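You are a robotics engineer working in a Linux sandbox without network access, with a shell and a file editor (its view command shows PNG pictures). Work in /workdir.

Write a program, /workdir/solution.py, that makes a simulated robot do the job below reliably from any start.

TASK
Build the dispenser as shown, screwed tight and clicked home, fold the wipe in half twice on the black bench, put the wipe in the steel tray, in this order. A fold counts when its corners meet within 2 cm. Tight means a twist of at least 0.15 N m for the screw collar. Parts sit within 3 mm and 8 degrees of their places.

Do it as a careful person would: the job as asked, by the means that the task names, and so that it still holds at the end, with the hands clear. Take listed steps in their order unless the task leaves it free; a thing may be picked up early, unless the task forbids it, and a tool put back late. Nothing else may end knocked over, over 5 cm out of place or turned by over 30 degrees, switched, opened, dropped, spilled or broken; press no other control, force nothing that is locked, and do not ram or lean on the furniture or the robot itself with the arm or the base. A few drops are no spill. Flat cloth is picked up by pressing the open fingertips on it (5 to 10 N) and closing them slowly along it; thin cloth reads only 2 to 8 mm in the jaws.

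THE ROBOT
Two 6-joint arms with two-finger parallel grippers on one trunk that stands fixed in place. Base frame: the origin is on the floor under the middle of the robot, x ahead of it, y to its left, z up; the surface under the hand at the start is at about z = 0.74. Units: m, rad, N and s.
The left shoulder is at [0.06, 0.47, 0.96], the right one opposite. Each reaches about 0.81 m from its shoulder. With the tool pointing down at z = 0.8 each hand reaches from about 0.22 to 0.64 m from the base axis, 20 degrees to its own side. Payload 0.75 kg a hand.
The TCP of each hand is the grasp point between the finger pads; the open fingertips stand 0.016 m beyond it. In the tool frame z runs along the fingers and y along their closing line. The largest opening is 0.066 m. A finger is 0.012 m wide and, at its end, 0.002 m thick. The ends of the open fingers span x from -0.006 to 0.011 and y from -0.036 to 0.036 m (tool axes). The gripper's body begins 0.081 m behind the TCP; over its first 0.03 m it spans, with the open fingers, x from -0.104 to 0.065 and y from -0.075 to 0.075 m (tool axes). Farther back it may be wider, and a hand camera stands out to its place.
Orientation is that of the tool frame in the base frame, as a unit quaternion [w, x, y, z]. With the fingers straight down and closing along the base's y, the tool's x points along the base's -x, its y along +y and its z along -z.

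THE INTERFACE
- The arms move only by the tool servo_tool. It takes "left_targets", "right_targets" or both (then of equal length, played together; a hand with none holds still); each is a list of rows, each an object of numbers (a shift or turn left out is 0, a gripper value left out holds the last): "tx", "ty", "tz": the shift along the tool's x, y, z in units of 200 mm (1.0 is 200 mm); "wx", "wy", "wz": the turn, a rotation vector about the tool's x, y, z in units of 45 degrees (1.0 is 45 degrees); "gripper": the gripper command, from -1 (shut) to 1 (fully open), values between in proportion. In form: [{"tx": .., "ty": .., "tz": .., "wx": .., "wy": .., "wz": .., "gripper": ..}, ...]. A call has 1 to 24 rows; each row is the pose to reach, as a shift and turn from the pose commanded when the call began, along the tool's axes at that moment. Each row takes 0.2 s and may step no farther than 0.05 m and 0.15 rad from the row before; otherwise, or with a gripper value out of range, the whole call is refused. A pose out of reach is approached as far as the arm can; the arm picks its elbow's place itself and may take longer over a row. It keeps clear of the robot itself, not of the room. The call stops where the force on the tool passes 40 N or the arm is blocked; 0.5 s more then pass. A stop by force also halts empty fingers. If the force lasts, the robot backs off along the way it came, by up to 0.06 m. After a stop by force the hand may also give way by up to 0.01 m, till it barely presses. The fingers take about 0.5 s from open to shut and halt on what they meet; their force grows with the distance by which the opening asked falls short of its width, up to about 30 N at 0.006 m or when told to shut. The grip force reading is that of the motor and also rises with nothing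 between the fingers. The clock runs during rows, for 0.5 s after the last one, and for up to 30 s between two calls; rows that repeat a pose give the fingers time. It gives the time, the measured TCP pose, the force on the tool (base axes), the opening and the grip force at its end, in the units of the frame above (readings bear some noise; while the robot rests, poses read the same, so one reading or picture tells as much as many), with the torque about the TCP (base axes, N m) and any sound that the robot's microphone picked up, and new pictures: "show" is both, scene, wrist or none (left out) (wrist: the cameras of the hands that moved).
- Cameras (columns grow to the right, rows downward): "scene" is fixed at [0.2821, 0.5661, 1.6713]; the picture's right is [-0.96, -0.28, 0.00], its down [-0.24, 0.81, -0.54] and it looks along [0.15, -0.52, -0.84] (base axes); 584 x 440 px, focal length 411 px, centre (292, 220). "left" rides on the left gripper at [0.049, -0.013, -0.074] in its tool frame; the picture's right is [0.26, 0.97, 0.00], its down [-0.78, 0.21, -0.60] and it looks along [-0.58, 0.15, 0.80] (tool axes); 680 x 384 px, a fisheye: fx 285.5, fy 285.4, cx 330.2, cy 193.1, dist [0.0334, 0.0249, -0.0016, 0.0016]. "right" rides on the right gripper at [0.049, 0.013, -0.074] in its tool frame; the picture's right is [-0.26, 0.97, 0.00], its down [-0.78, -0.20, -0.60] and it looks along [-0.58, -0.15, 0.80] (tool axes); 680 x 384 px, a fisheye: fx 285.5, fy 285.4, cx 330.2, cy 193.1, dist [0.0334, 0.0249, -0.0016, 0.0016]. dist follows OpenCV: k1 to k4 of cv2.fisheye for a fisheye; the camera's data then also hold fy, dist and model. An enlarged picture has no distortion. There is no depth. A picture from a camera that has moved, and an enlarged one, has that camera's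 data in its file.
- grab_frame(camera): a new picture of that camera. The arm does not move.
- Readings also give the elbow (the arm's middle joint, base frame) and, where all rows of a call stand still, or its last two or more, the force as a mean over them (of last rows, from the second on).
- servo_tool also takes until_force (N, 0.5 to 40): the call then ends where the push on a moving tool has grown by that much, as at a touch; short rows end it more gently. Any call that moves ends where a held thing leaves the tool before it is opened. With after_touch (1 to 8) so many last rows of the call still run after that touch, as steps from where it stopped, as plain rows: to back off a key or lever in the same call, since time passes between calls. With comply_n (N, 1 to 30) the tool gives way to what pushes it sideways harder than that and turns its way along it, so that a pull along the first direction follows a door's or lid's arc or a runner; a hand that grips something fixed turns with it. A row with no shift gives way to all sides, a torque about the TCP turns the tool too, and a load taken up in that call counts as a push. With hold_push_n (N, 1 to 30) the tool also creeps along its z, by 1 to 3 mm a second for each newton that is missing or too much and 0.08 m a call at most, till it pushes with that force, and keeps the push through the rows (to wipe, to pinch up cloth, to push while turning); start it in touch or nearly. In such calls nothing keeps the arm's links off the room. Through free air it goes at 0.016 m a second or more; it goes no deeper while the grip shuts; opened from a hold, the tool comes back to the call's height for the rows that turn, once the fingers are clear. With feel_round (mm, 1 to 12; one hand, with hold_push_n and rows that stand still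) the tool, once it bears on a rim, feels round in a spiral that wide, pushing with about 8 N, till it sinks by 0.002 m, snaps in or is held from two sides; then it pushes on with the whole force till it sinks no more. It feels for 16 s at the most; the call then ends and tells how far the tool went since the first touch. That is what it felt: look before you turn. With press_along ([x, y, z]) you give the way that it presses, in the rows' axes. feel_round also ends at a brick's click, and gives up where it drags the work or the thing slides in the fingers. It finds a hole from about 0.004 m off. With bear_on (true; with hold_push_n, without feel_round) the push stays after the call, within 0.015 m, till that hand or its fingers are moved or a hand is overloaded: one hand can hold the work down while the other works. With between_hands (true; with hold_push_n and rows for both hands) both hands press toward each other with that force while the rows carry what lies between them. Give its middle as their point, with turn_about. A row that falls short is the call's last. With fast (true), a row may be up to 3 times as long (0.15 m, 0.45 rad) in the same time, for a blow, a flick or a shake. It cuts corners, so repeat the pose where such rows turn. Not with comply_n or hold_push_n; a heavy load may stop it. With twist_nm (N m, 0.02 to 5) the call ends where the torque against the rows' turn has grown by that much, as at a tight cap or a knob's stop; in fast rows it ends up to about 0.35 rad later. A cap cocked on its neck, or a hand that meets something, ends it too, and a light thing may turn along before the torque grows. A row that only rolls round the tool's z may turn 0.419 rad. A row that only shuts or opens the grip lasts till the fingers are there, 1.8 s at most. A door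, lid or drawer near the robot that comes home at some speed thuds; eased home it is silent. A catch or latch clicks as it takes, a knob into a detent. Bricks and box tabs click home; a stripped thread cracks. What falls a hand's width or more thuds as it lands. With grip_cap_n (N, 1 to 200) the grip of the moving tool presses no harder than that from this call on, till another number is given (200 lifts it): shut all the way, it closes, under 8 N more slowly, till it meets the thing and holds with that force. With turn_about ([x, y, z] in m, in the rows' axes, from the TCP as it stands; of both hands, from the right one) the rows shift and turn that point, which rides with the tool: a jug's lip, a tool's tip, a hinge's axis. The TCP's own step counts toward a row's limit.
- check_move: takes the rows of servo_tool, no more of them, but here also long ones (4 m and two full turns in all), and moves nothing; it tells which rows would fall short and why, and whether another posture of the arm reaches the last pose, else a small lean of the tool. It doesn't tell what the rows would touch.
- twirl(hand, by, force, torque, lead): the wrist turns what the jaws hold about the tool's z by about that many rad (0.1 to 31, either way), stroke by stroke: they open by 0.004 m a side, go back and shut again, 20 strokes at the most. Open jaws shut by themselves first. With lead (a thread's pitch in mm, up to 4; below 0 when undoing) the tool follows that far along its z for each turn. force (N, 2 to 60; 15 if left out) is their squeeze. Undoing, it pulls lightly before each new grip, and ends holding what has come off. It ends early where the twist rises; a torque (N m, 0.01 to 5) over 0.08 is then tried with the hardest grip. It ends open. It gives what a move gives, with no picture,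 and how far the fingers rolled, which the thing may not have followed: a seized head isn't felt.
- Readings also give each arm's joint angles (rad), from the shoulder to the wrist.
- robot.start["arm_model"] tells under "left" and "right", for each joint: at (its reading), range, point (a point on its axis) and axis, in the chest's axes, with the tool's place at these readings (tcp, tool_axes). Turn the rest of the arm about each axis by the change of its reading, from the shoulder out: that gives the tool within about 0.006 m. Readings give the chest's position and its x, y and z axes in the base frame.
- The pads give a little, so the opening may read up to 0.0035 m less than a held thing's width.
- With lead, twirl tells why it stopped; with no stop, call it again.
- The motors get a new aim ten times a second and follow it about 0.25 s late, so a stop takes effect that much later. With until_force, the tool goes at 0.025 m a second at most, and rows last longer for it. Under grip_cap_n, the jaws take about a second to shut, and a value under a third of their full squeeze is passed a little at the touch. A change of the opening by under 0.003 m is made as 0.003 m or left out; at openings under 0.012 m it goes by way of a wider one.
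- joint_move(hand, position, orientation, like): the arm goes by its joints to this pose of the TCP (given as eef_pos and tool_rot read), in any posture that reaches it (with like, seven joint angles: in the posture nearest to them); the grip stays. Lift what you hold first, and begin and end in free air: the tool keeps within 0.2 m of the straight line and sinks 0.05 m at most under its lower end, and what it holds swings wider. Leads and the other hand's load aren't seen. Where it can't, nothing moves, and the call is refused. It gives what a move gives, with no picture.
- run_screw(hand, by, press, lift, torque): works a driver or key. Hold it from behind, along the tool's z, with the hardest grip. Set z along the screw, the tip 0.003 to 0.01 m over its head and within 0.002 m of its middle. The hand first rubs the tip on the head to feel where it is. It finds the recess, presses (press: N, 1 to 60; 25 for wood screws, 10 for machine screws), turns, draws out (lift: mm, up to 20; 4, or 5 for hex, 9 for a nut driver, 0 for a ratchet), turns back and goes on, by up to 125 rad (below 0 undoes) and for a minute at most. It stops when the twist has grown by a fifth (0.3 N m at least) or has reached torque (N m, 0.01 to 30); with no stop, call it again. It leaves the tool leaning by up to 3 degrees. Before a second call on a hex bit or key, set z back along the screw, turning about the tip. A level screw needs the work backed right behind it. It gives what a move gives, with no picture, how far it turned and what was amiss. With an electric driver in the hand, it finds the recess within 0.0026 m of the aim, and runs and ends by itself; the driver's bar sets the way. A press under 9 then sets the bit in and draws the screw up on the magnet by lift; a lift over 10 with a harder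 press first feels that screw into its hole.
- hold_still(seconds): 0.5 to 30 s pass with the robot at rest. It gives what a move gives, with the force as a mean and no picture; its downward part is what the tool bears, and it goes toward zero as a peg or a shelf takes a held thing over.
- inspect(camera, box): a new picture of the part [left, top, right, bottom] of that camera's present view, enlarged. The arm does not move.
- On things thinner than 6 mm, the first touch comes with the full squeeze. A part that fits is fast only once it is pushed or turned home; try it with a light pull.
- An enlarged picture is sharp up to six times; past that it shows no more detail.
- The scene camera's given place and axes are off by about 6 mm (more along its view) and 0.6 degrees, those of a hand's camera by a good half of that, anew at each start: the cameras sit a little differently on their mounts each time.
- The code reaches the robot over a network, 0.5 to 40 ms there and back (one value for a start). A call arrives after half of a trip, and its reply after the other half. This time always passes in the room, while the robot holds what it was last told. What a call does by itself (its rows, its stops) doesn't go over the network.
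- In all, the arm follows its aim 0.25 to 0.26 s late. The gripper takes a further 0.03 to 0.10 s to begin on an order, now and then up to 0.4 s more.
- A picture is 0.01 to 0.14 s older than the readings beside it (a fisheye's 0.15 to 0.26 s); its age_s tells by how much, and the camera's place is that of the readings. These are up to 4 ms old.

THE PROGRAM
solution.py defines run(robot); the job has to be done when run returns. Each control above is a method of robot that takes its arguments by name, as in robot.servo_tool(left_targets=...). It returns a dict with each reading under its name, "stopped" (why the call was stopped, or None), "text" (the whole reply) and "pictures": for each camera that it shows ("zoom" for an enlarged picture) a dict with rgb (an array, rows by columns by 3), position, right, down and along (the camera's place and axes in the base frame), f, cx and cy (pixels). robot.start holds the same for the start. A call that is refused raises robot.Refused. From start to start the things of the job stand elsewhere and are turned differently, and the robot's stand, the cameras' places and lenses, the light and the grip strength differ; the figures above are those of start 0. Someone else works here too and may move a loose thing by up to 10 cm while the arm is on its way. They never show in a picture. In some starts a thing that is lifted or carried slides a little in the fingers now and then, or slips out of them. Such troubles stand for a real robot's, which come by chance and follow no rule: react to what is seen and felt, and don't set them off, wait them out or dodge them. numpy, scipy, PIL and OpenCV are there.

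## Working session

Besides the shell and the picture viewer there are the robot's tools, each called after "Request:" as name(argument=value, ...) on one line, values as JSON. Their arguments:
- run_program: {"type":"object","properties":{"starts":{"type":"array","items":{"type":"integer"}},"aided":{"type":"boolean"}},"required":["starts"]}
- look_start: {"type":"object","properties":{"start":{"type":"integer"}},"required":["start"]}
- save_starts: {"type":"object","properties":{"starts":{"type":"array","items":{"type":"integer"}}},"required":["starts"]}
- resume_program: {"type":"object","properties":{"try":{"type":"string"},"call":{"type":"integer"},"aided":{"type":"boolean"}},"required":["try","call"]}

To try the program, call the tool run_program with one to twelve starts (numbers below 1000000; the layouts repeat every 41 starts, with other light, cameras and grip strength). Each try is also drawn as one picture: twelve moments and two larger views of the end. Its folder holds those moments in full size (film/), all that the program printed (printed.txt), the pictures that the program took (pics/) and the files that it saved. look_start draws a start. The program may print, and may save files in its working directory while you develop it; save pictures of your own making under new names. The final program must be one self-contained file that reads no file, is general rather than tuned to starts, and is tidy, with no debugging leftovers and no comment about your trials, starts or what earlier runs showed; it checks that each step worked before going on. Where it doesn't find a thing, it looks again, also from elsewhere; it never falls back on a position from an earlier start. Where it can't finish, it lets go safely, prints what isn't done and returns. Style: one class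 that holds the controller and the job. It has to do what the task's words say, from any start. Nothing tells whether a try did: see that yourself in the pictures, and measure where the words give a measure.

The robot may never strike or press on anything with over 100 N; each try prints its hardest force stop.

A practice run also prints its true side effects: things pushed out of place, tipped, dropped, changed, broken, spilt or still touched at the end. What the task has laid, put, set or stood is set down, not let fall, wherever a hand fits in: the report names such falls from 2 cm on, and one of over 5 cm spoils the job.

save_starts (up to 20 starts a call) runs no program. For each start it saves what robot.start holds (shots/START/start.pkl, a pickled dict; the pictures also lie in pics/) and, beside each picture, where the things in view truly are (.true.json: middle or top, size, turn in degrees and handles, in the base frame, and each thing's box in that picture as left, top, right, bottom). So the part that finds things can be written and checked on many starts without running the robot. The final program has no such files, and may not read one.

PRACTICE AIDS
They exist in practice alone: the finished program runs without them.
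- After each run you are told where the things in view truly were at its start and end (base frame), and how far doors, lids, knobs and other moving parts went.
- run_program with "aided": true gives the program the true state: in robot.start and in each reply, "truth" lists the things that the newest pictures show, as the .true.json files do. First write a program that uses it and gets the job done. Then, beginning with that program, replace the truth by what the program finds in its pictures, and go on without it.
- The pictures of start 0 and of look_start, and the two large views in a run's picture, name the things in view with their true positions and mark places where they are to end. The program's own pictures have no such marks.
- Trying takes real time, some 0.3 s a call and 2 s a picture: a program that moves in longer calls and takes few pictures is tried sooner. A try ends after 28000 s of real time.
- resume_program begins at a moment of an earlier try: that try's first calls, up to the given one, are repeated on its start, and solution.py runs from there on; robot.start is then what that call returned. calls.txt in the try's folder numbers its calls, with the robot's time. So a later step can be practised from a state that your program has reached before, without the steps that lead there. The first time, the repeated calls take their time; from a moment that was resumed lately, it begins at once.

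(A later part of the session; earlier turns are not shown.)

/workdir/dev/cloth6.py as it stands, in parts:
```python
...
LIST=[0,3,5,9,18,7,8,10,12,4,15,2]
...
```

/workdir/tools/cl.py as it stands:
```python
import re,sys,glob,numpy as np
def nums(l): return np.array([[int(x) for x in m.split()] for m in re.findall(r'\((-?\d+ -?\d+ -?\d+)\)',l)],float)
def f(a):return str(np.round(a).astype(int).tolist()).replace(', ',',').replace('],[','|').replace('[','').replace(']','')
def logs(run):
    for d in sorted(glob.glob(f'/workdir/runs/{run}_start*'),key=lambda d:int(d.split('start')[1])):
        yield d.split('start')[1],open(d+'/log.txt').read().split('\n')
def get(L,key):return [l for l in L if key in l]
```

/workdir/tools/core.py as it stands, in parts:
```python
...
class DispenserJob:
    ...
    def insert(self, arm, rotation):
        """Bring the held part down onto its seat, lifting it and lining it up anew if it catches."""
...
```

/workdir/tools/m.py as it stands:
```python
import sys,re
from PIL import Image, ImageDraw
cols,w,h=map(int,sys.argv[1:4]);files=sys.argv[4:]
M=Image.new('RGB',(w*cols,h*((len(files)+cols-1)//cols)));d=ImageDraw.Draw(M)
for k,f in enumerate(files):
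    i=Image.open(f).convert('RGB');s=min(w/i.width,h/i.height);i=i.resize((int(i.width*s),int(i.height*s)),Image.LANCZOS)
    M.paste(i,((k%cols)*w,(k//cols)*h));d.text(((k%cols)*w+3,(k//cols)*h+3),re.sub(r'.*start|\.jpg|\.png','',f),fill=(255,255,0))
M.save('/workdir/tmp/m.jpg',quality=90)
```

Request:
run_program(starts=[0,3,5,9,18,7,8,10,12,4,15,2], aided=true)

```text
start 0: the program ran to its end; ended at 208 s after 130 calls; force stops 1, the hardest at 40 N; side effects: none; picture: runs/024_start0/film.png
truly, at the start (base frame, m): dispenser bottle middle [0.59, 0.209, 0.783], turned -68.0 degrees; dispenser pump middle [0.66, 0.358, 0.752], turned 157.0 degrees; travel lock sleeve middle [0.44, 0.381, 0.752], turned -84.0 degrees; screw collar middle [0.506, 0.38, 0.747], turned -166.0 degrees; pump dish middle [0.322, 0.244, 0.75], turned 137.0 degrees; dust cover middle [0.355, 0.378, 0.747], turned -147.0 degrees; wipe middle [0.456, -0.036, 0.74], its own corners [[0.306, 0.127, 0.741], [0.294, -0.175, 0.741], [0.597, -0.193, 0.741], [0.609, 0.11, 0.741]], 100% lying open; black bench top [0.602, 0.0, 0.74], turned -90.0 degrees; tray top [0.46, -0.335, 0.744], turned -90.0 degrees; steel tray middle [0.46, -0.335, 0.751], turned -90.0 degrees; pump stand middle [0.585, 0.39, 0.779], turned -90.0 degrees
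truly, at the end (base frame, m): dispenser bottle middle [0.59, 0.209, 0.783], turned -68.0 degrees; dispenser pump middle [0.66, 0.358, 0.752], turned 157.0 degrees; screw collar middle [0.506, 0.38, 0.747], turned -166.0 degrees; pump dish middle [0.322, 0.244, 0.75], turned 137.0 degrees; wipe middle [0.467, -0.341, 0.757], its own corners [[0.473, -0.377, 0.786], [0.52, -0.391, 0.751], [0.532, -0.395, 0.753], [0.497, -0.39, 0.756]], 21% lying open; black bench top [0.602, 0.0, 0.74], turned -90.0 degrees; tray top [0.46, -0.335, 0.744], turned -90.0 degrees; steel tray middle [0.46, -0.335, 0.751], turned -90.0 degrees; pump stand middle [0.585, 0.39, 0.779], turned -90.0 degrees

start 3: the program ran to its end; ended at 102 s after 54 calls; force stops 0; side effects: none; picture: runs/024_start3/film.png
truly, at the start (base frame, m): dispenser bottle middle [0.486, 0.415, 0.783], turned -89.0 degrees; dispenser pump middle [0.337, 0.498, 0.752], turned -64.0 degrees; travel lock sleeve middle [0.341, 0.177, 0.752], turned 51.0 degrees; screw collar middle [0.372, 0.236, 0.747], turned 82.0 degrees; pump dish middle [0.353, 0.363, 0.75], turned -86.0 degrees; dust cover middle [0.573, 0.193, 0.747], turned -78.0 degrees; wipe middle [0.487, -0.019, 0.74], its own corners [[0.327, 0.135, 0.741], [0.334, -0.167, 0.741], [0.637, -0.167, 0.741], [0.631, 0.136, 0.741]], 100% lying open; black bench top [0.602, 0.0, 0.74], turned -90.0 degrees; tray top [0.46, -0.335, 0.744], turned -90.0 degrees; steel tray middle [0.46, -0.335, 0.751], turned -90.0 degrees; pump stand middle [0.585, 0.39, 0.779], turned -90.0 degrees
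truly, at the end (base frame, m): dispenser bottle middle [0.486, 0.415, 0.783], turned -89.0 degrees; dispenser pump middle [0.337, 0.498, 0.752], turned -64.0 degrees; travel lock sleeve middle [0.341, 0.177, 0.752], turned 51.0 degrees; screw collar middle [0.372, 0.236, 0.747], turned 82.0 degrees; pump dish middle [0.353, 0.363, 0.75], turned -86.0 degrees; dust cover middle [0.573, 0.193, 0.747], turned -78.0 degrees; wipe middle [0.37, 0.024, 0.751], its own corners [[0.291, 0.041, 0.742], [0.266, 0.005, 0.741], [0.514, -0.037, 0.741], [0.249, 0.029, 0.741]], 40% lying open; black bench top [0.602, 0.0, 0.74], turned -90.0 degrees; tray top [0.46, -0.335, 0.744], turned -90.0 degrees; steel tray middle [0.46, -0.335, 0.751], turned -90.0 degrees; pump stand middle [0.585, 0.39, 0.779], turned -90.0 degrees
  File "solution.py", line 1812, in fold
    routes, style = plan.routes, plan.routes[0].style
                    ^^^^^^^^^^^
AttributeError: 'types.SimpleNamespace' object has no attribute 'routes'

start 5: the program ran to its end; ended at 214 s after 135 calls; force stops 0; side effects: none; picture: runs/024_start5/film.png
truly, at the start (base frame, m): dispenser bottle middle [0.329, 0.372, 0.783], turned -122.0 degrees; dispenser pump middle [0.407, 0.229, 0.752], turned 114.0 degrees; travel lock sleeve middle [0.506, 0.435, 0.752], turned -59.0 degrees; screw collar middle [0.55, 0.349, 0.747], turned -7.0 degrees; pump dish middle [0.59, 0.232, 0.75], turned -10.0 degrees; dust cover middle [0.525, 0.525, 0.747], turned 112.0 degrees; wipe middle [0.513, 0.013, 0.74], its own corners [[0.36, 0.174, 0.741], [0.353, -0.129, 0.741], [0.657, -0.141, 0.741], [0.663, 0.161, 0.741]], 100% lying open; black bench top [0.602, 0.05, 0.74], turned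 -90.0 degrees; tray top [0.46, -0.285, 0.744], turned -90.0 degrees; pump stand middle [0.585, 0.44, 0.779], turned -90.0 degrees; steel tray middle [0.46, -0.285, 0.751], turned -90.0 degrees; dispenser leaflet middle [0.79, 0.221, 0.873], turned -92.0 degrees
truly, at the end (base frame, m): dispenser bottle middle [0.329, 0.372, 0.783], turned -122.0 degrees; dispenser pump middle [0.407, 0.229, 0.752], turned 114.0 degrees; travel lock sleeve middle [0.506, 0.435, 0.752], turned -59.0 degrees; screw collar middle [0.55, 0.349, 0.747], turned -7.0 degrees; dust cover middle [0.525, 0.525, 0.747], turned 112.0 degrees; wipe middle [0.477, -0.18, 0.761], its own corners [[0.531, -0.134, 0.743], [0.538, -0.145, 0.746], [0.382, -0.333, 0.752], [0.532, -0.138, 0.741]], 31% lying open; black bench top [0.602, 0.05, 0.74], turned -90.0 degrees; tray top [0.46, -0.285, 0.744], turned -90.0 degrees; pump stand middle [0.585, 0.44, 0.779], turned -90.0 degrees; steel tray middle [0.46, -0.285, 0.751], turned -90.0 degrees

start 9: the program ran to its end; ended at 212 s after 127 calls; force stops 0; side effects: none; picture: runs/024_start9/film.png
truly, at the start (base frame, m): dispenser bottle middle [0.397, 0.437, 0.783], turned 77.0 degrees; dispenser pump middle [0.647, 0.467, 0.752], turned 177.0 degrees; travel lock sleeve middle [0.374, 0.291, 0.752], turned 113.0 degrees; screw collar middle [0.312, 0.255, 0.747], turned -141.0 degrees; pump dish middle [0.508, 0.481, 0.75], turned 61.0 degrees; dust cover middle [0.586, 0.316, 0.747], turned 7.0 degrees; wipe middle [0.446, 0.039, 0.74], its own corners [[0.303, 0.209, 0.741], [0.277, -0.092, 0.741], [0.579, -0.124, 0.741], [0.606, 0.177, 0.741]], 100% lying open; black bench top [0.602, 0.05, 0.74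], turned -90.0 degrees; tray top [0.46, -0.285, 0.744], turned -90.0 degrees; pump stand middle [0.585, 0.44, 0.779], turned -90.0 degrees; steel tray middle [0.46, -0.285, 0.751], turned -90.0 degrees
truly, at the end (base frame, m): dispenser bottle middle [0.397, 0.437, 0.783], turned 77.0 degrees; dispenser pump middle [0.647, 0.467, 0.752], turned 177.0 degrees; travel lock sleeve middle [0.374, 0.291, 0.752], turned 113.0 degrees; screw collar middle [0.312, 0.255, 0.747], turned -141.0 degrees; pump dish middle [0.508, 0.481, 0.75], turned 61.0 degrees; dust cover middle [0.586, 0.316, 0.747], turned 7.0 degrees; wipe middle [0.499, -0.184, 0.754], its own corners [[0.581, -0.083, 0.763], [0.612, -0.163, 0.746], [0.394, -0.349, 0.746], [0.608, -0.215, 0.741]], 42% lying open; black bench top [0.602, 0.05, 0.74], turned -90.0 degrees; tray top [0.46, -0.285, 0.744], turned -90.0 degrees; steel tray middle [0.46, -0.285, 0.751], turned -90.0 degrees; pump stand middle [0.585, 0.44, 0.779], turned -90.0 degrees

start 18: the program ran to its end; ended at 207 s after 131 calls; force stops 0; side effects: none; picture: runs/024_start18/film.png
truly, at the start (base frame, m): dispenser bottle middle [0.322, 0.257, 0.783], turned -172.0 degrees; dispenser pump middle [0.417, 0.465, 0.752], turned -24.0 degrees; travel lock sleeve middle [0.468, 0.361, 0.752], turned -152.0 degrees; screw collar middle [0.563, 0.26, 0.747], turned 20.0 degrees; pump dish middle [0.317, 0.403, 0.75], turned -162.0 degrees; dust cover middle [0.545, 0.352, 0.747], turned -69.0 degrees; wipe middle [0.458, 0.003, 0.74], its own corners [[0.298, 0.157, 0.741], [0.304, -0.145, 0.741], [0.608, -0.145, 0.741], [0.602, 0.158, 0.741]], 100% lying open; black bench top [0.552, 0.05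, 0.74], turned -90.0 degrees; tray top [0.41, -0.285, 0.744], turned -90.0 degrees; pump stand middle [0.535, 0.44, 0.779], turned -90.0 degrees; steel tray middle [0.41, -0.285, 0.751], turned -90.0 degrees
truly, at the end (base frame, m): dispenser bottle middle [0.322, 0.257, 0.783], turned -172.0 degrees; dispenser pump middle [0.417, 0.465, 0.752], turned -24.0 degrees; travel lock sleeve middle [0.468, 0.361, 0.752], turned -152.0 degrees; screw collar middle [0.563, 0.26, 0.747], turned 20.0 degrees; pump dish middle [0.317, 0.403, 0.75], turned -162.0 degrees; dust cover middle [0.545, 0.352, 0.747], turned -69.0 degrees; wipe middle [0.464, -0.301, 0.76], its own corners [[0.405, -0.322, 0.745], [0.543, -0.202, 0.741], [0.462, -0.322, 0.745], [0.348, -0.215, 0.745]], 28% lying open; black bench top [0.552, 0.05, 0.74], turned -90.0 degrees; tray top [0.41, -0.285, 0.744], turned -90.0 degrees; pump stand middle [0.535, 0.44, 0.779], turned -90.0 degrees; steel tray middle [0.41, -0.285, 0.751], turned -90.0 degrees

start 7: the program ran to its end; ended at 214 s after 129 calls; force stops 0; side effects: none; picture: runs/024_start7/film.png
truly, at the start (base frame, m): dispenser bottle middle [0.395, 0.34, 0.783], turned 103.0 degrees; dispenser pump middle [0.371, 0.183, 0.752], turned -102.0 degrees; travel lock sleeve middle [0.324, 0.355, 0.752], turned -128.0 degrees; screw collar middle [0.312, 0.417, 0.747], turned -87.0 degrees; pump dish middle [0.549, 0.177, 0.75], turned -178.0 degrees; dust cover middle [0.549, 0.258, 0.747], turned 163.0 degrees; wipe middle [0.426, -0.006, 0.74], its own corners [[0.261, 0.143, 0.741], [0.277, -0.159, 0.741], [0.581, -0.149, 0.741], [0.565, 0.153, 0.741]], 100% lying open; black bench top [0.602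, 0.0, 0.74], turned -90.0 degrees; tray top [0.46, -0.335, 0.744], turned -90.0 degrees; pump stand middle [0.585, 0.39, 0.779], turned -90.0 degrees; steel tray middle [0.46, -0.335, 0.751], turned -90.0 degrees
truly, at the end (base frame, m): dispenser bottle middle [0.395, 0.34, 0.783], turned 103.0 degrees; dispenser pump middle [0.371, 0.183, 0.752], turned -102.0 degrees; travel lock sleeve middle [0.324, 0.355, 0.752], turned -128.0 degrees; screw collar middle [0.312, 0.417, 0.747], turned -87.0 degrees; pump dish middle [0.549, 0.177, 0.75], turned -178.0 degrees; dust cover middle [0.549, 0.258, 0.747], turned 163.0 degrees; wipe middle [0.465, -0.329, 0.751], its own corners [[0.401, -0.26, 0.757], [0.41, -0.246, 0.747], [0.398, -0.259, 0.758], [0.403, -0.293, 0.746]], 26% lying open; black bench top [0.602, 0.0, 0.74], turned -90.0 degrees; tray top [0.46, -0.335, 0.744], turned -90.0 degrees; steel tray middle [0.46, -0.335, 0.751], turned -90.0 degrees; pump stand middle [0.585, 0.39, 0.779], turned -90.0 degrees

start 8: the program ran to its end; ended at 232 s after 135 calls; force stops 0; side effects: none; picture: runs/024_start8/film.png
truly, at the start (base frame, m): dispenser bottle middle [0.318, 0.523, 0.783], turned 151.0 degrees; dispenser pump middle [0.603, 0.219, 0.752], turned 102.0 degrees; travel lock sleeve middle [0.605, 0.166, 0.752], turned 161.0 degrees; screw collar middle [0.308, 0.219, 0.747], turned 142.0 degrees; pump dish middle [0.623, 0.351, 0.75], turned -85.0 degrees; dust cover middle [0.41, 0.448, 0.747], turned 9.0 degrees; wipe middle [0.386, 0.023, 0.74], its own corners [[0.211, 0.16, 0.741], [0.248, -0.14, 0.741], [0.551, -0.109, 0.741], [0.513, 0.192, 0.741]], 100% lying open; black bench top [0.552,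 0.05, 0.74], turned -90.0 degrees; tray top [0.41, -0.285, 0.744], turned -90.0 degrees; steel tray middle [0.41, -0.285, 0.751], turned -90.0 degrees; pump stand middle [0.535, 0.44, 0.779], turned -90.0 degrees
truly, at the end (base frame, m): dispenser bottle middle [0.318, 0.523, 0.783], turned 151.0 degrees; dispenser pump middle [0.603, 0.219, 0.752], turned 102.0 degrees; travel lock sleeve middle [0.605, 0.166, 0.752], turned 161.0 degrees; screw collar middle [0.308, 0.219, 0.747], turned 142.0 degrees; pump dish middle [0.623, 0.351, 0.75], turned -85.0 degrees; dust cover middle [0.41, 0.448, 0.747], turned 9.0 degrees; wipe middle [0.419, -0.285, 0.759], its own corners [[0.42, -0.217, 0.756], [0.499, -0.3, 0.745], [0.397, -0.288, 0.744], [0.35, -0.24, 0.745]], 23% lying open; black bench top [0.552, 0.05, 0.74], turned -90.0 degrees; tray top [0.41, -0.285, 0.744], turned -90.0 degrees; pump stand middle [0.535, 0.44, 0.779], turned -90.0 degrees; steel tray middle [0.41, -0.285, 0.751], turned -90.0 degrees

start 10: the program ran to its end; ended at 196 s after 126 calls; force stops 0; side effects: none; picture: runs/024_start10/film.png
truly, at the start (base frame, m): dispenser bottle middle [0.302, 0.476, 0.783], turned 58.0 degrees; dispenser pump middle [0.441, 0.232, 0.752], turned 129.0 degrees; travel lock sleeve middle [0.688, 0.432, 0.752], turned -8.0 degrees; screw collar middle [0.253, 0.224, 0.747], turned -118.0 degrees; pump dish middle [0.345, 0.222, 0.75], turned 172.0 degrees; dust cover middle [0.289, 0.317, 0.747], turned -14.0 degrees; wipe middle [0.459, 0.009, 0.74], its own corners [[0.304, 0.168, 0.741], [0.3, -0.134, 0.741], [0.604, -0.144, 0.741], [0.608, 0.159, 0.741]], 100% lying open; black bench top [0.552, 0.05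, 0.74], turned -90.0 degrees; tray top [0.41, -0.285, 0.744], turned -90.0 degrees; pump stand middle [0.535, 0.44, 0.779], turned -90.0 degrees; steel tray middle [0.41, -0.285, 0.751], turned -90.0 degrees
truly, at the end (base frame, m): dispenser bottle middle [0.302, 0.476, 0.783], turned 58.0 degrees; dispenser pump middle [0.441, 0.232, 0.752], turned 129.0 degrees; screw collar middle [0.253, 0.224, 0.747], turned -118.0 degrees; pump dish middle [0.345, 0.222, 0.75], turned 172.0 degrees; dust cover middle [0.289, 0.317, 0.747], turned -14.0 degrees; wipe middle [0.414, -0.283, 0.754], its own corners [[0.414, -0.313, 0.758], [0.467, -0.34, 0.75], [0.485, -0.366, 0.767], [0.46, -0.353, 0.764]], 23% lying open; black bench top [0.552, 0.05, 0.74], turned -90.0 degrees; tray top [0.41, -0.285, 0.744], turned -90.0 degrees; steel tray middle [0.41, -0.285, 0.751], turned -90.0 degrees

start 12: the program ran to its end; ended at 241 s after 158 calls; force stops 1, the hardest at 40 N; side effects: none; picture: runs/024_start12/film.png
truly, at the start (base frame, m): dispenser bottle middle [0.494, 0.25, 0.783], turned -178.0 degrees; dispenser pump middle [0.303, 0.319, 0.752], turned 6.0 degrees; travel lock sleeve middle [0.71, 0.486, 0.752], turned -83.0 degrees; screw collar middle [0.389, 0.546, 0.747], turned -62.0 degrees; pump dish middle [0.483, 0.534, 0.75], turned -106.0 degrees; dust cover middle [0.359, 0.46, 0.747], turned 134.0 degrees; wipe middle [0.375, 0.014, 0.74], its own corners [[0.203, 0.154, 0.741], [0.235, -0.147, 0.741], [0.537, -0.121, 0.741], [0.505, 0.18, 0.741]], 100% lying open; black bench top [0.552, 0.05, 0.74], turned -90.0 degrees; tray top [0.41, -0.285, 0.744], turned -90.0 degrees; pump stand middle [0.535, 0.44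, 0.779], turned -90.0 degrees; steel tray middle [0.41, -0.285, 0.751], turned -90.0 degrees; dispenser leaflet middle [0.75, 0.123, 0.873], turned -95.0 degrees
truly, at the end (base frame, m): dispenser bottle middle [0.494, 0.25, 0.783], turned -178.0 degrees; dispenser pump middle [0.303, 0.319, 0.752], turned 6.0 degrees; travel lock sleeve middle [0.71, 0.486, 0.752], turned -83.0 degrees; screw collar middle [0.389, 0.546, 0.747], turned -62.0 degrees; pump dish middle [0.483, 0.534, 0.75], turned -106.0 degrees; dust cover middle [0.359, 0.46, 0.747], turned 134.0 degrees; wipe middle [0.419, -0.288, 0.759], its own corners [[0.469, -0.367, 0.745], [0.486, -0.348, 0.754], [0.468, -0.349, 0.777], [0.475, -0.35, 0.746]], 20% lying open; black bench top [0.552, 0.05, 0.74], turned -90.0 degrees; tray top [0.41, -0.285, 0.744], turned -90.0 degrees; pump stand middle [0.535, 0.44, 0.779], turned -90.0 degrees; steel tray middle [0.41, -0.285, 0.751], turned -90.0 degrees

start 4: the program ran to its end; ended at 203 s after 131 calls; force stops 0; side effects: none; picture: runs/024_start4/film.png
truly, at the start (base frame, m): dispenser bottle middle [0.492, 0.53, 0.783], turned 21.0 degrees; dispenser pump middle [0.382, 0.297, 0.752], turned -46.0 degrees; travel lock sleeve middle [0.38, 0.53, 0.752], turned 78.0 degrees; screw collar middle [0.569, 0.282, 0.747], turned 9.0 degrees; pump dish middle [0.301, 0.178, 0.75], turned -119.0 degrees; dust cover middle [0.444, 0.419, 0.747], turned -100.0 degrees; wipe middle [0.448, -0.021, 0.74], its own corners [[0.285, 0.129, 0.741], [0.298, -0.173, 0.741], [0.601, -0.166, 0.741], [0.589, 0.137, 0.741]], 100% lying open; black bench top [0.552, 0.0, 0.74], turned -90.0 degrees; tray top [0.41, -0.335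, 0.744], turned -90.0 degrees; pump stand middle [0.535, 0.39, 0.779], turned -90.0 degrees; steel tray middle [0.41, -0.335, 0.751], turned -90.0 degrees
truly, at the end (base frame, m): dispenser bottle middle [0.492, 0.53, 0.783], turned 21.0 degrees; dispenser pump middle [0.382, 0.297, 0.752], turned -46.0 degrees; travel lock sleeve middle [0.38, 0.53, 0.752], turned 78.0 degrees; screw collar middle [0.569, 0.282, 0.747], turned 9.0 degrees; pump dish middle [0.301, 0.178, 0.75], turned -119.0 degrees; dust cover middle [0.444, 0.419, 0.747], turned -100.0 degrees; wipe middle [0.39, -0.302, 0.767], its own corners [[0.466, -0.384, 0.765], [0.443, -0.262, 0.763], [0.454, -0.382, 0.745], [0.369, -0.192, 0.742]], 24% lying open; black bench top [0.552, 0.0, 0.74], turned -90.0 degrees; tray top [0.41, -0.335, 0.744], turned -90.0 degrees; steel tray middle [0.41, -0.335, 0.751], turned -90.0 degrees; pump stand middle [0.535, 0.39, 0.779], turned -90.0 degrees

start 15: the program ran to its end; ended at 152 s after 87 calls; force stops 2, the hardest at 49 N; side effects: ck tray was pushed out of place; ck tray is still touched; ck wipe is still touched; picture: runs/024_start15/film.png
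truly, at the start (base frame, m): dispenser bottle middle [0.579, 0.497, 0.783], turned 72.0 degrees; dispenser pump middle [0.358, 0.175, 0.752], turned -93.0 degrees; travel lock sleeve middle [0.395, 0.313, 0.752], turned 155.0 degrees; screw collar middle [0.314, 0.348, 0.747], turned 137.0 degrees; pump dish middle [0.576, 0.187, 0.75], turned -76.0 degrees; dust cover middle [0.688, 0.386, 0.747], turned -114.0 degrees; wipe middle [0.466, -0.054, 0.74], its own corners [[0.3, 0.093, 0.741], [0.319, -0.209, 0.741], [0.622, -0.195, 0.741], [0.603, 0.107, 0.741]], 100% lying open; black bench top [0.602, 0.0, 0.74], turned -90.0 degrees; steel tray middle [0.46, -0.335, 0.751], turned -90.0 degrees; pump stand middle [0.585, 0.39, 0.779], turned -90.0 degrees
truly, at the end (base frame, m): dispenser bottle middle [0.579, 0.497, 0.783], turned 72.0 degrees; dispenser pump middle [0.358, 0.175, 0.752], turned -93.0 degrees; travel lock sleeve middle [0.395, 0.313, 0.752], turned 155.0 degrees; screw collar middle [0.314, 0.348, 0.747], turned 137.0 degrees; pump dish middle [0.576, 0.187, 0.75], turned -76.0 degrees; dust cover middle [0.688, 0.386, 0.747], turned -114.0 degrees; wipe middle [0.45, -0.039, 0.753], its own corners [[0.314, 0.084, 0.822], [0.298, -0.174, 0.741], [0.6, -0.182, 0.741], [0.577, 0.12, 0.741]], 92% lying open; black bench top [0.602, 0.0, 0.74], turned -90.0 degrees; tray top [0.354, -0.332, 0.771], turned -129.0 degrees; steel tray middle [0.353, -0.333, 0.778], turned -129.0 degrees; pump stand middle [0.585, 0.39, 0.779], turned -90.0 degrees
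           ~~~~~~~~~~~~^^
Refused: row 1 steps farther than a row can; nothing moved

start 2: the program ran to its end; ended at 200 s after 126 calls; force stops 0; side effects: none; picture: runs/024_start2/film.png
truly, at the start (base frame, m): dispenser bottle middle [0.442, 0.377, 0.783], turned 32.0 degrees; dispenser pump middle [0.581, 0.506, 0.752], turned 17.0 degrees; travel lock sleeve middle [0.431, 0.303, 0.752], turned -151.0 degrees; screw collar middle [0.703, 0.188, 0.747], turned -161.0 degrees; pump dish middle [0.419, 0.2, 0.75], turned -87.0 degrees; dust cover middle [0.746, 0.503, 0.747], turned 3.0 degrees; wipe middle [0.5, -0.026, 0.74], its own corners [[0.323, 0.108, 0.741], [0.365, -0.192, 0.741], [0.667, -0.155, 0.741], [0.625, 0.145, 0.741]], 100% lying open; black bench top [0.652, 0.0, 0.74], turned -90.0 degrees; tray top [0.51, -0.335, 0.744], turned -90.0 degrees; pump stand middle [0.635, 0.39, 0.779], turned -90.0 degrees
truly, at the end (base frame, m): dispenser bottle middle [0.442, 0.377, 0.783], turned 32.0 degrees; dispenser pump middle [0.581, 0.506, 0.752], turned 17.0 degrees; travel lock sleeve middle [0.431, 0.303, 0.752], turned -151.0 degrees; screw collar middle [0.703, 0.188, 0.747], turned -161.0 degrees; pump dish middle [0.419, 0.2, 0.75], turned -87.0 degrees; dust cover middle [0.746, 0.503, 0.747], turned 3.0 degrees; wipe middle [0.47, -0.235, 0.759], its own corners [[0.414, -0.087, 0.747], [0.541, -0.158, 0.754], [0.556, -0.388, 0.766], [0.393, -0.222, 0.754]], 35% lying open; black bench top [0.652, 0.0, 0.74], turned -90.0 degrees; tray top [0.51, -0.335, 0.744], turned -90.0 degrees; steel tray middle [0.51, -0.335, 0.751], turned -90.0 degrees; pump stand middle [0.635, 0.39, 0.779], turned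 -90.0 degrees
```

```bash
cd /workdir; cat > tmp/e1.py <<'E'
import sys,re;sys.path.insert(0,'tools')
from cl import *
run,ph=sys.argv[1:3];LIST=[0,3,5,9,18,7,8,10,12,4,15,2]
D=dict(logs(run))
for s in LIST:
    if str(s) not in D:continue
    L=D[str(s)];print('== start',s,'k',LIST.index(s),[l.split('GAPS')[1] for l in get(L,'GAPS')][int(ph)-1:int(ph)])
    for h in 'lr':
        o=[]
        for l in get(L,f'AT {ph} '):
            w=l.split()
            if w[5]==h and w[4] in sys.argv[3:]:o.append(w[4]+' '+f(nums(l))+(' w'+w[-1] if w[4] in('held','down') else ''))
        if o:print('  ',h,'  '.join(o))
E
python tmp/e1.py 024 1 held crease down laid; grep -h SEEN runs/024_start{0,5,9,7}/log.txt | cut -c1-150
```

```text
== start 0 k 0 [' fold1 (285 292 18 25 290 296)']
   l held 25,21,31|24,19,48 w1.8  crease 161,18,108|163,14,125|4,-7,1  down 23,20,7|23,20,24|1,1,1 w1.8  laid 24,18,50|22,5,17|4,-2,1
   r held 31,18,35|19,10,31 w1.4  crease 158,20,104|152,5,106|-8,8,1  down 22,21,7|11,11,4|-3,1,1 w1.4  laid 16,20,51|1,15,2|-16,10,1
== start 3 k 1 [' fold1 (44 236 252 44 29 273)']
   l held 8,22,31|9,23,30 w1.4  crease 159,11,109|158,11,108|-32,-13,1|-26,-51,1  down 18,14,8|17,15,8|-4,12,1|-6,-23,1 w1.4  laid 19,13,53|10,17,2|-33,24,1|-28,-5,1
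   r held 6,24,28|-4,4,1 w0.0  crease 157,12,103  down 16,16,7|76,71,1 w0.0  laid 11,16,50
== start 5 k 2 [' fold1 (285 287 16 18 288 289)']
   l held 27,10,32|21,2,37 w1.8  crease 161,10,110|163,1,113|-32,21,1  down 18,14,8|11,8,14|-2,4,1 w1.8  laid 17,13,53|18,2,2|0,1,1
   r held 20,20,28|15,18,37 w1.7  crease 159,14,105|155,9,109|5,-13,1  down 14,18,2|9,14,8|-2,3,0 w1.6  laid 8,14,50|-4,16,5|-18,14,1
== start 9 k 3 [' fold1 (270 270 6 24 258 257)']
   l held 28,19,33|26,17,51 w1.5  crease 150,17,124|149,11,141|55,35,1  down 23,21,7|18,18,26|1,22,1 w1.5  laid 23,19,53|16,13,18|1,23,1
   r held 21,22,33|14,13,26 w1.5  crease 147,21,118|152,10,112|33,11,1  down 20,23,7|12,11,0|-3,20,1 w1.5  laid 15,22,49|-8,25,2|-13,27,1
== start 18 k 4 [' fold1 (60 172 113 16 52 164)']
   l held 22,25,33|0,2,48 w2.3  crease 151,10,121|150,-21,132|25,54,1|60,-20,1  down 19,15,8|-3,-8,21|-18,42,1|4,-26,1 w2.3  laid 19,9,52|-7,-13,8|-29,42,3|-21,-9,1
   r held 5,23,33|-2,1,1 w0.0  crease 148,14,119  down 17,19,5 w0.0  laid 8,22,47
== start 7 k 5 [' fold1 (285 292 7 15 287 294)']
   l held 22,18,33|19,15,44 w2.3  crease 149,15,119|141,6,124|11,6,1  down 16,18,8|13,16,19|1,1,1 w2.3  laid 7,15,48|-5,12,14|-13,10,1
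   r held 21,14,32|13,8,33 w2.3  crease 151,12,127|151,2,126|4,-5,1  down 16,14,9|6,8,10|0,0,1 w2.3  laid 16,13,55|3,6,2|1,-1,1
== start 8 k 6 [' fold1 (286 305 20 25 264 282)']
   l held 36,25,35|22,15,43 w2.2  crease 160,18,110|162,-2,107|75,-13,1  down 23,22,10|9,8,10|2,15,1 w2.2  laid 23,18,54|18,-4,1|3,16,1
   r held 30,21,30|27,18,33 w0.9  crease 161,24,105|164,22,108|-1,44,1  down 25,30,8|24,29,9|0,15,1 w0.6  laid 13,21,49|13,32,1|0,16,1
== start 10 k 7 [' fold1 (287 287 32 22 278 276)']
   l held 14,25,33|15,25,32 w1.4  crease 158,13,110|158,14,110|-17,11,1  down 16,15,9|16,16,8|2,10,1 w1.4  laid 17,14,53|23,3,2|2,10,1
   r held 15,24,30|12,23,32 w1.9  crease 159,15,105|162,12,107|-39,10,1  down 16,18,3|16,16,6|-13,15,1 w1.4  laid 14,16,53|13,15,2|-18,20,1
== start 12 k 8 [' fold1 (300 295 18 14 291 285)']
   l held 31,12,30|24,7,28 w1.7  crease 163,14,106|-18,-8,1|162,5,102  down 19,16,8|2,8,1|11,10,9 w1.6  laid 34,19,42|15,-8,1|25,2,3
   r held 33,15,32|30,11,29 w1.7  crease 158,11,111|-20,18,1|157,8,107  down 17,13,9|-1,1,1|14,10,6 w1.6  laid 17,12,53|-6,12,1|11,16,5
== start 4 k 9 [' fold1 (287 292 25 21 287 291)']
   l held 28,19,33|17,8,39 w1.8  crease 150,16,118|150,-1,121|-2,-1,1  down 24,20,8|13,10,11|0,6,1 w1.5  laid 23,15,52|21,3,2|1,6,1
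   r held 24,20,31|19,15,33 w1.5  crease 149,20,117|149,18,119|24,14,1  down 21,23,8|18,21,9|0,6,2 w1.3  laid 11,22,47|17,14,2|-6,7,1
== start 15 k 10 [' fold1 (303 429 295 304 421 300)']
   l held 29,36,51|2,-1,1 w0.0  crease 149,16,136  down 15,23,22 w0.0  laid 20,15,64
   r held 20,26,48|0,4,1 w0.0  crease 148,13,107|11,-49,1  down 21,17,3|1,-13,1 w0.0  laid 5,21,38|-15,-6,1
== start 2 k 11 [' fold1 (281 282 10 12 287 288)']
   l held 23,15,32|13,7,34 w1.6  crease 149,12,125|148,-1,131|-30,5,1  down 19,15,9|10,6,18|0,3,1 w1.6  laid 19,9,52|2,8,11|1,1,1
   r held 21,20,29|12,11,31 w2.2  crease 149,14,120|147,4,122|-1,1,1  down 16,18,7|7,11,8|0,3,1 w2.0  laid 6,19,50|-1,15,2|-10,13,1
29 77s SEEN left vision None truth [ 4.2 -7.   1. ]
31 78s SEEN right vision None truth [-7.8  8.   1. ]
35 82s SEEN left vision None truth [-0.   0.5  1. ]
37 83s SEEN right vision None truth [-1.4  0.5  1. ]
83 141s SEEN left vision [-11.9  -5.6] truth
85 142s SEEN right vision [-23.1   9.6] truth [-15.   23.3   2. ] [-20.8   8.6   1. ]
89 148s SEEN left vision None truth
91 149s SEEN right vision None truth [13.7 14.5  2. ] [ 7.9 -0.1  1. ]
34 80s SEEN left vision [-29.   21.2] truth [-32.1  20.6   1. ]
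36 81s SEEN right vision None truth [  4.6 -13.2   1. ]
40 84s SEEN left vision None truth [-3.1  3.4  1. ]
42 86s SEEN right vision None truth [-0.  4.  1.]
87 143s SEEN left vision [-17.2 -15.7] truth
89 144s SEEN right vision [-32.5  -5.2] truth [-19.  33.   7.] [-26.   -3.5   1. ]
93 150s SEEN left vision None truth
95 152s SEEN right vision None truth [ 9.9 16.2  7. ] [  4.4 -20.4   1. ]
27 79s SEEN left vision [-4.2  8.5] truth [54.5 35.3  1. ]
29 80s SEEN right vision None truth [32.6 11.1  1. ]
33 83s SEEN left vision None truth [ 0.7 23.9  1. ]
35 84s SEEN right vision None truth [-7.8 19.6  1. ]
81 140s SEEN left vision [-6.8  6.4] truth
83 141s SEEN right vision [-27.5 -14. ] truth [-31.3  28.5   2. ] [-28.9 -15.6   1. ]
87 147s SEEN left vision None truth
89 148s SEEN right vision None truth [ 4.3 26.5  2. ] [  3.2 -16.3   1. ]
26 70s SEEN left vision None truth [11.4  5.7  1. ]
28 71s SEEN right vision None truth [ 4.3 -5.3  1. ]
32 74s SEEN left vision None truth [0.  0.2 1. ]
34 75s SEEN right vision None truth [0.  0.2 1. ]
77 133s SEEN left vision [-13.8   2.7] truth [-23.1   9.9  15. ] [-30.9   8.7   1. ]
79 134s SEEN right vision None truth
83 140s SEEN left vision None truth [13.8  1.5 15. ] [ 6.6 -0.5  1. ]
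85 141s SEEN right vision None truth
```

```bash
cd /workdir; python tools/m.py 4 480 360 $(for s in 0 3 5 9 18 7 8 10 12 4 15 2; do ls runs/024_start$s/*fold1.jpg; done)
```

```text
(no output)
```

View /workdir/tmp/m.jpg

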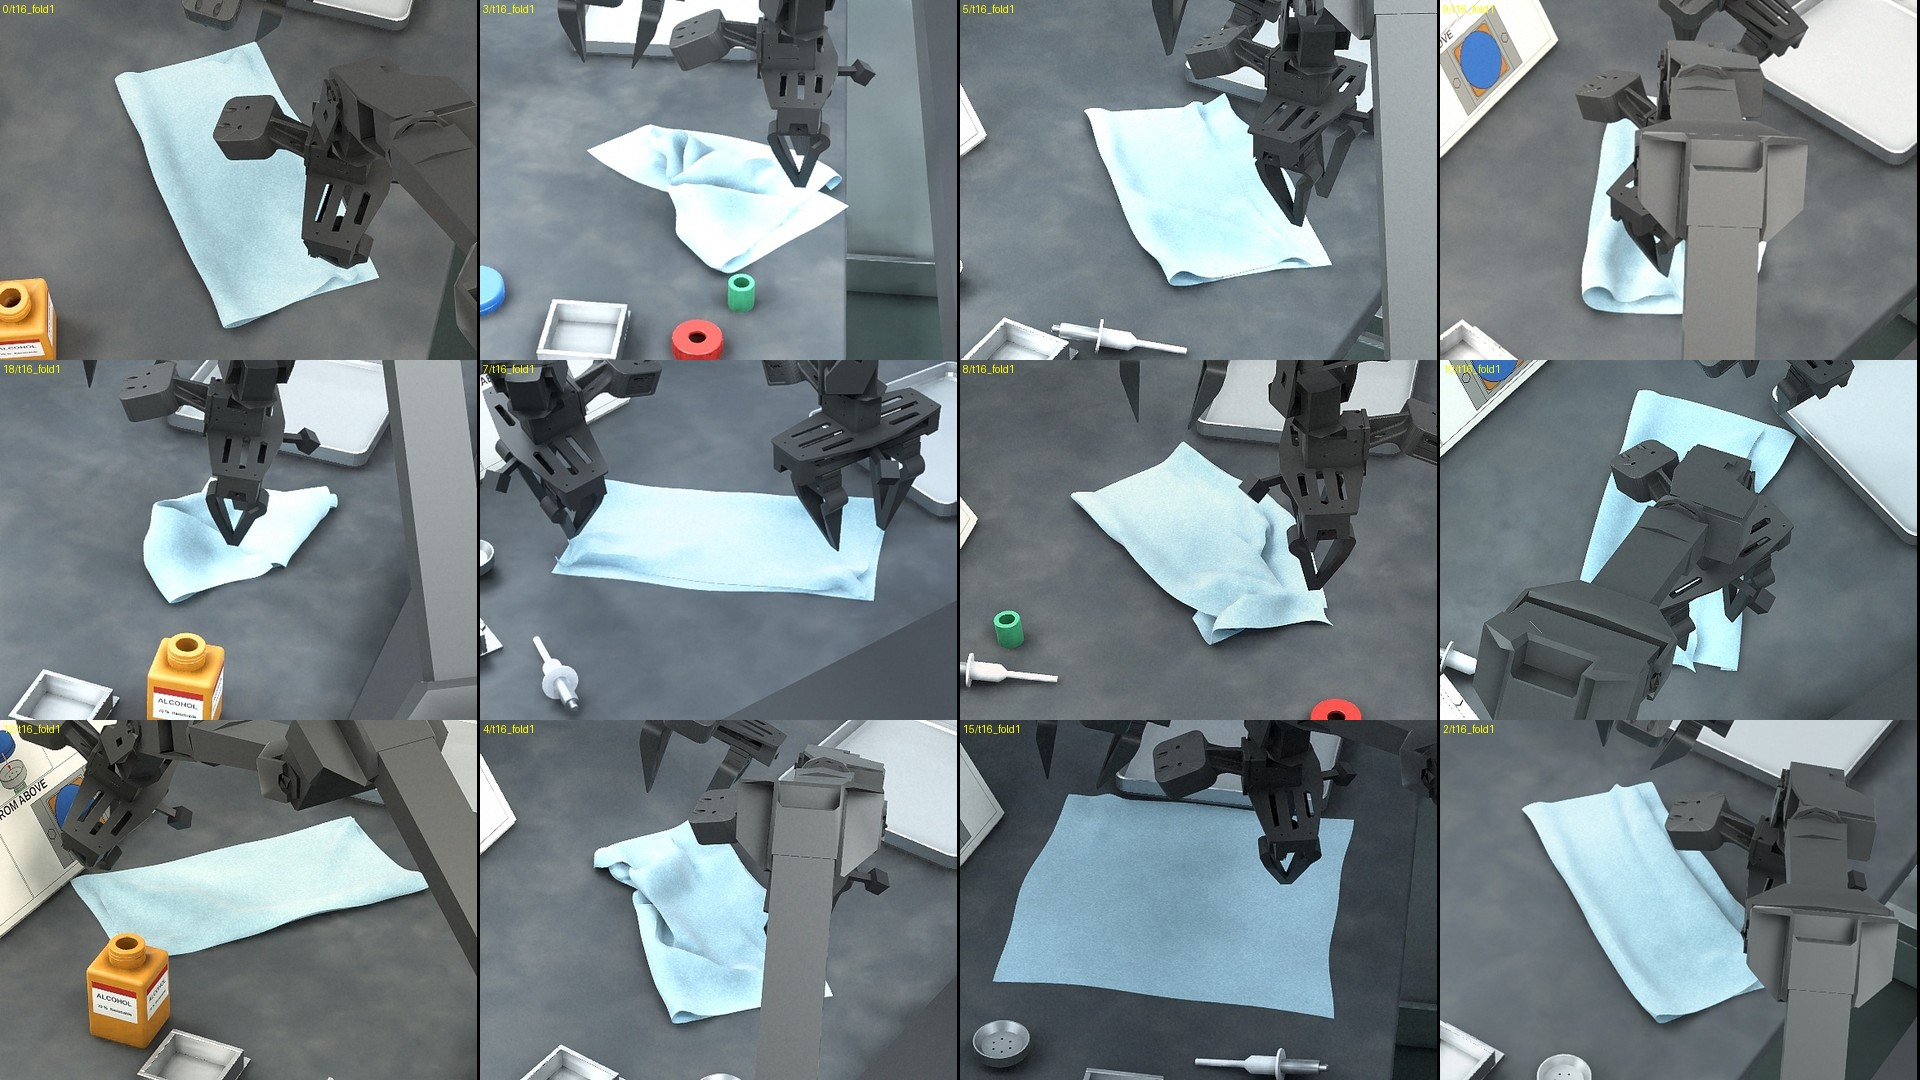

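```bash
cd /workdir; python tmp/e1.py 024 2 set held down laid | grep -v "^== start 3 "; grep -v "WIPE\|settle\|TIPS" runs/024_start15/log.txt | cut -c1-220 | head -32
```

```text
== start 0 k 0 [' fold2 (19 23 12 29 20 32)']
   l set 14,13,6  held 25,20,37 w2.2  down 18,22,16 w1.8  laid 34,13,46
   r set 11,13,5|4,21,17|-2,2,1  held 28,12,37|25,13,48|19,0,37 w2.2  down 15,16,19|15,14,27|5,7,2|-2,-4,1|8,8,18 w2.2  laid 7,5,63|7,16,19|0,22,2|-8,14,1|5,41,5
== start 5 k 2 [' fold2 (49 57 36 22 29 40)']
   l set 11,13,3  held 25,16,34 w8.0  down 21,19,14 w2.3  laid 34,13,49
   r set 12,12,0|0,23,2|-3,5,1  held 27,14,33|10,25,48|16,7,39 w1.6  down 15,13,20|26,21,51|4,11,3|-1,-22,1|10,5,20 w1.6  laid 9,3,59|-40,25,18|6,19,1|1,-16,1|-19,19,15
== start 9 k 3 [' fold2 (19 59 47 53 38 64)']
   l set 14,12,5|20,95,18  held 19,22,36|36,105,27 w2.3  down 20,19,14|24,108,19 w2.3  laid 34,12,49
   r set 10,13,8|8,55,18|19,41,1  held 17,22,38|47,35,55|23,45,27 w1.1  down 14,14,20|0,22,41|-2,24,2|-1,-19,1|34,35,19 w0.0  laid 8,3,59|-21,48,1|-4,37,1|-1,-10,1|30,40,16
== start 18 k 4 [' fold2 (117 245 130 69 150 260)']
   l set 15,11,5  held 29,23,38|-10,78,2 w8.3  down 9,8,18|59,14,7 w8.9  laid 5,-3,56|54,9,10
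   r set 16,19,6|52,92,3  held 38,29,42|54,83,1|105,18,2 w2.6  down 10,11,18|34,52,12|66,-58,3 w2.3  laid 5,-1,62|35,59,10
== start 7 k 5 [' fold2 (26 14 16 18 20 21)']
   l set 11,11,6|8,4,2|1,2,1  held 18,20,29|11,6,25|8,7,23 w3.0  down 9,18,25|4,-3,19|4,16,28|7,21,33|-5,-2,1 w1.5  laid 1,1,56|-7,20,17|-26,38,12|-14,32,21|-14,26,1
   r set 13,11,4  held 22,24,41|16,108,25|12,108,23 w2.3  down 14,51,16|-1,122,28|2,117,33 w2.3  laid 26,5,54
== start 8 k 6 [' fold2 (89 121 33 45 134 165)']
   l set 10,10,3  held 20,9,34|-30,69,1 w1.9  down 18,14,14|73,7,14|7,62,2|-10,85,1 w1.9  laid 29,6,51|83,3,17|10,57,2|-10,85,1
   r set 13,11,-1|4,19,1|27,12,1  held 28,12,30|13,62,1|26,14,1 w0.0  down 19,18,19|7,82,2|-11,59,1 w0.0  laid 9,7,61|11,87,2|-11,59,1
== start 10 k 7 [' fold2 (36 63 34 29 20 35)']
   l set 15,13,5  held 18,23,37 w1.7  down 21,28,12 w1.0  laid 33,13,49
   r set 11,10,0|-8,38,2|1,17,1  held 14,19,32|-9,34,31|13,22,32 w2.4  down 15,16,20|53,32,7|-1,19,3|-4,-14,1|17,19,19 w2.2  laid 9,4,62|36,58,18|8,43,2|3,10,1|20,35,16
== start 12 k 8 [' fold2 (31 54 30 13 25 45)']
   l set 12,13,4  held 28,16,34 w2.3  down 16,17,20 w2.3  laid 8,6,57
   r set 11,12,4|-1,0,1|4,17,5  held 23,15,37|14,6,34|23,15,43 w1.4  down 18,20,15|-6,-4,1|16,10,21|25,20,17|-1,8,2 w1.2  laid 33,12,52|6,-16,1|6,3,26|30,17,36|9,-3,2
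== start 4 k 9 [' fold2 (79 28 56 32 98 56)']
   l set 12,11,4  held 18,16,34 w1.8  down 18,15,13|-9,59,2 w1.8  laid 27,5,49|-2,48,2
   r set 13,12,2|1,21,2|4,1,1  held 22,23,34|18,20,35|12,15,38 w1.8  down 16,15,19|16,13,20|-7,81,2|-7,29,1|9,8,20 w1.8  laid 9,6,60|3,15,17|-6,37,1|30,3,28
== start 15 k 10 []
   l set 12,14,4|-1,-6,1  held 32,25,44|20,14,58 w1.9
   r set 16,14,7|-6,0,1  held 37,13,40|-15,20,1 w2.8
== start 2 k 11 [' fold2 (30 30 6 53 30 30)']
   l set 16,13,5  held 23,18,37 w8.3  down 19,25,17 w3.0  laid 27,11,52
   r set 11,14,3|8,1,11|1,1,1  held 19,27,39|7,11,57|1,16,34 w1.9  down 22,13,18|8,1,34|-1,5,2|-1,0,1|8,-1,14 w1.9  laid 7,3,58|-26,24,19|-2,24,2|-2,18,1|26,15,11
1 1s anchor [ 0.4 -0.2 -0.7  4.5  1.6  2.2]
3 5s anchor [0. 0. 0. 0. 0. 0.]
4 8s GAUGE [-2.7  5.2 -0. ]
4 8s PLAN 13.9094
7 43s stance left [0.303 0.089 0.74 ] yaw -41.4577 lean 0.0500 cost 0.0757 seen [-1.6  0.2  0. ]
10 47s touch left [0.2 2.1 1.1] [0.2 2.1 1.1] roll 0.0062 [ 3.3 -2.6 11.8]
13 51s stance right [ 0.324 -0.196  0.74 ] yaw 48.4920 lean -0.0500 cost 0.6109 seen [-0.2 -0.3  0. ]
16 56s   !! servo_tool stopped in row 5 (right hand): the force on the tool passed its limit at 40 N (the readings are from after the stop); the commanded pose is now the measured one
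22 66s   !! servo_tool stopped in row 6 (right hand): the force on the tool passed its limit at 49 N (the readings are from after the stop); the commanded pose is now the measured one
23 68s touch right [ 3.4  2.9 22.3] [ 3.4  3.  22.2] roll -0.0059 [ 2.1  3.3 13.2]
23 68s AT 1 set l tip (9 6 2) corners (2 -1 1) w 66.0
23 68s AT 1 set r tip (11 11 22) corners (-1 1 1) w 65.7
26 74s anchor [ 1.6 -7.9  0.8 -1.7  3.6  5.1]
28 74s AT 1 held l tip (29 36 51) corners (2 -1 1) w 0.0
28 74s AT 1 held r tip (20 26 48) corners (0 4 1) w 0.0
28 74s stances ((0.3000 -31 -15 45) (0.3000 150 45 15))
31 80s AT 1 top l tip (-28 13 305) corners w 0.0
31 80s AT 1 top r tip (-30 11 278) corners (11 -49 1) w 0.0
31 80s stances ((0.1000 -31 -15 15) (0.4000 150 45 0)) ((0.0000 -31 0 15) (1.0000 150 90 0))
33 84s AT 1 crease l tip (149 16 136) corners w 0.0
33 84s AT 1 crease r tip (148 13 107) corners (11 -49 1) w 0.0
35 85s SEEN left vision None truth
37 86s SEEN right vision None truth [ 11.1 -49.2   1. ]
37 86s stances ((0.0000 -8 0 15) (0.6000 127 60 0))
39 88s AT 1 mid l tip (79 18 101) corners w 0.0
39 88s AT 1 mid r tip (76 13 74) corners (0 -25 1) w 0.0
41 89s SEEN left vision None truth
43 90s SEEN right vision None truth [  0.  -24.6   1. ]
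43 90s stances ((0.1000 9 -15 15) (0.4000 110 45 0)) ((0.2000 15 -15 15) (0.5000 105 30 -15))
47 94s AT 1 down l tip (15 23 22) corners w 0.0
47 94s AT 1 down r tip (21 17 3) corners (1 -13 1) w 0.0
51 96s AT 1 laid l tip (20 15 64) corners w 50.2
```

```bash
cd /workdir; python tools/m.py 4 480 360 $(for s in 0 5 9 7 8 10 12 4 2; do ls runs/024_start$s/*fold2.jpg; done) $(for s in 0 7 12; do ls runs/024_start$s/*tray.jpg; done)
```

```text
(no output)
```

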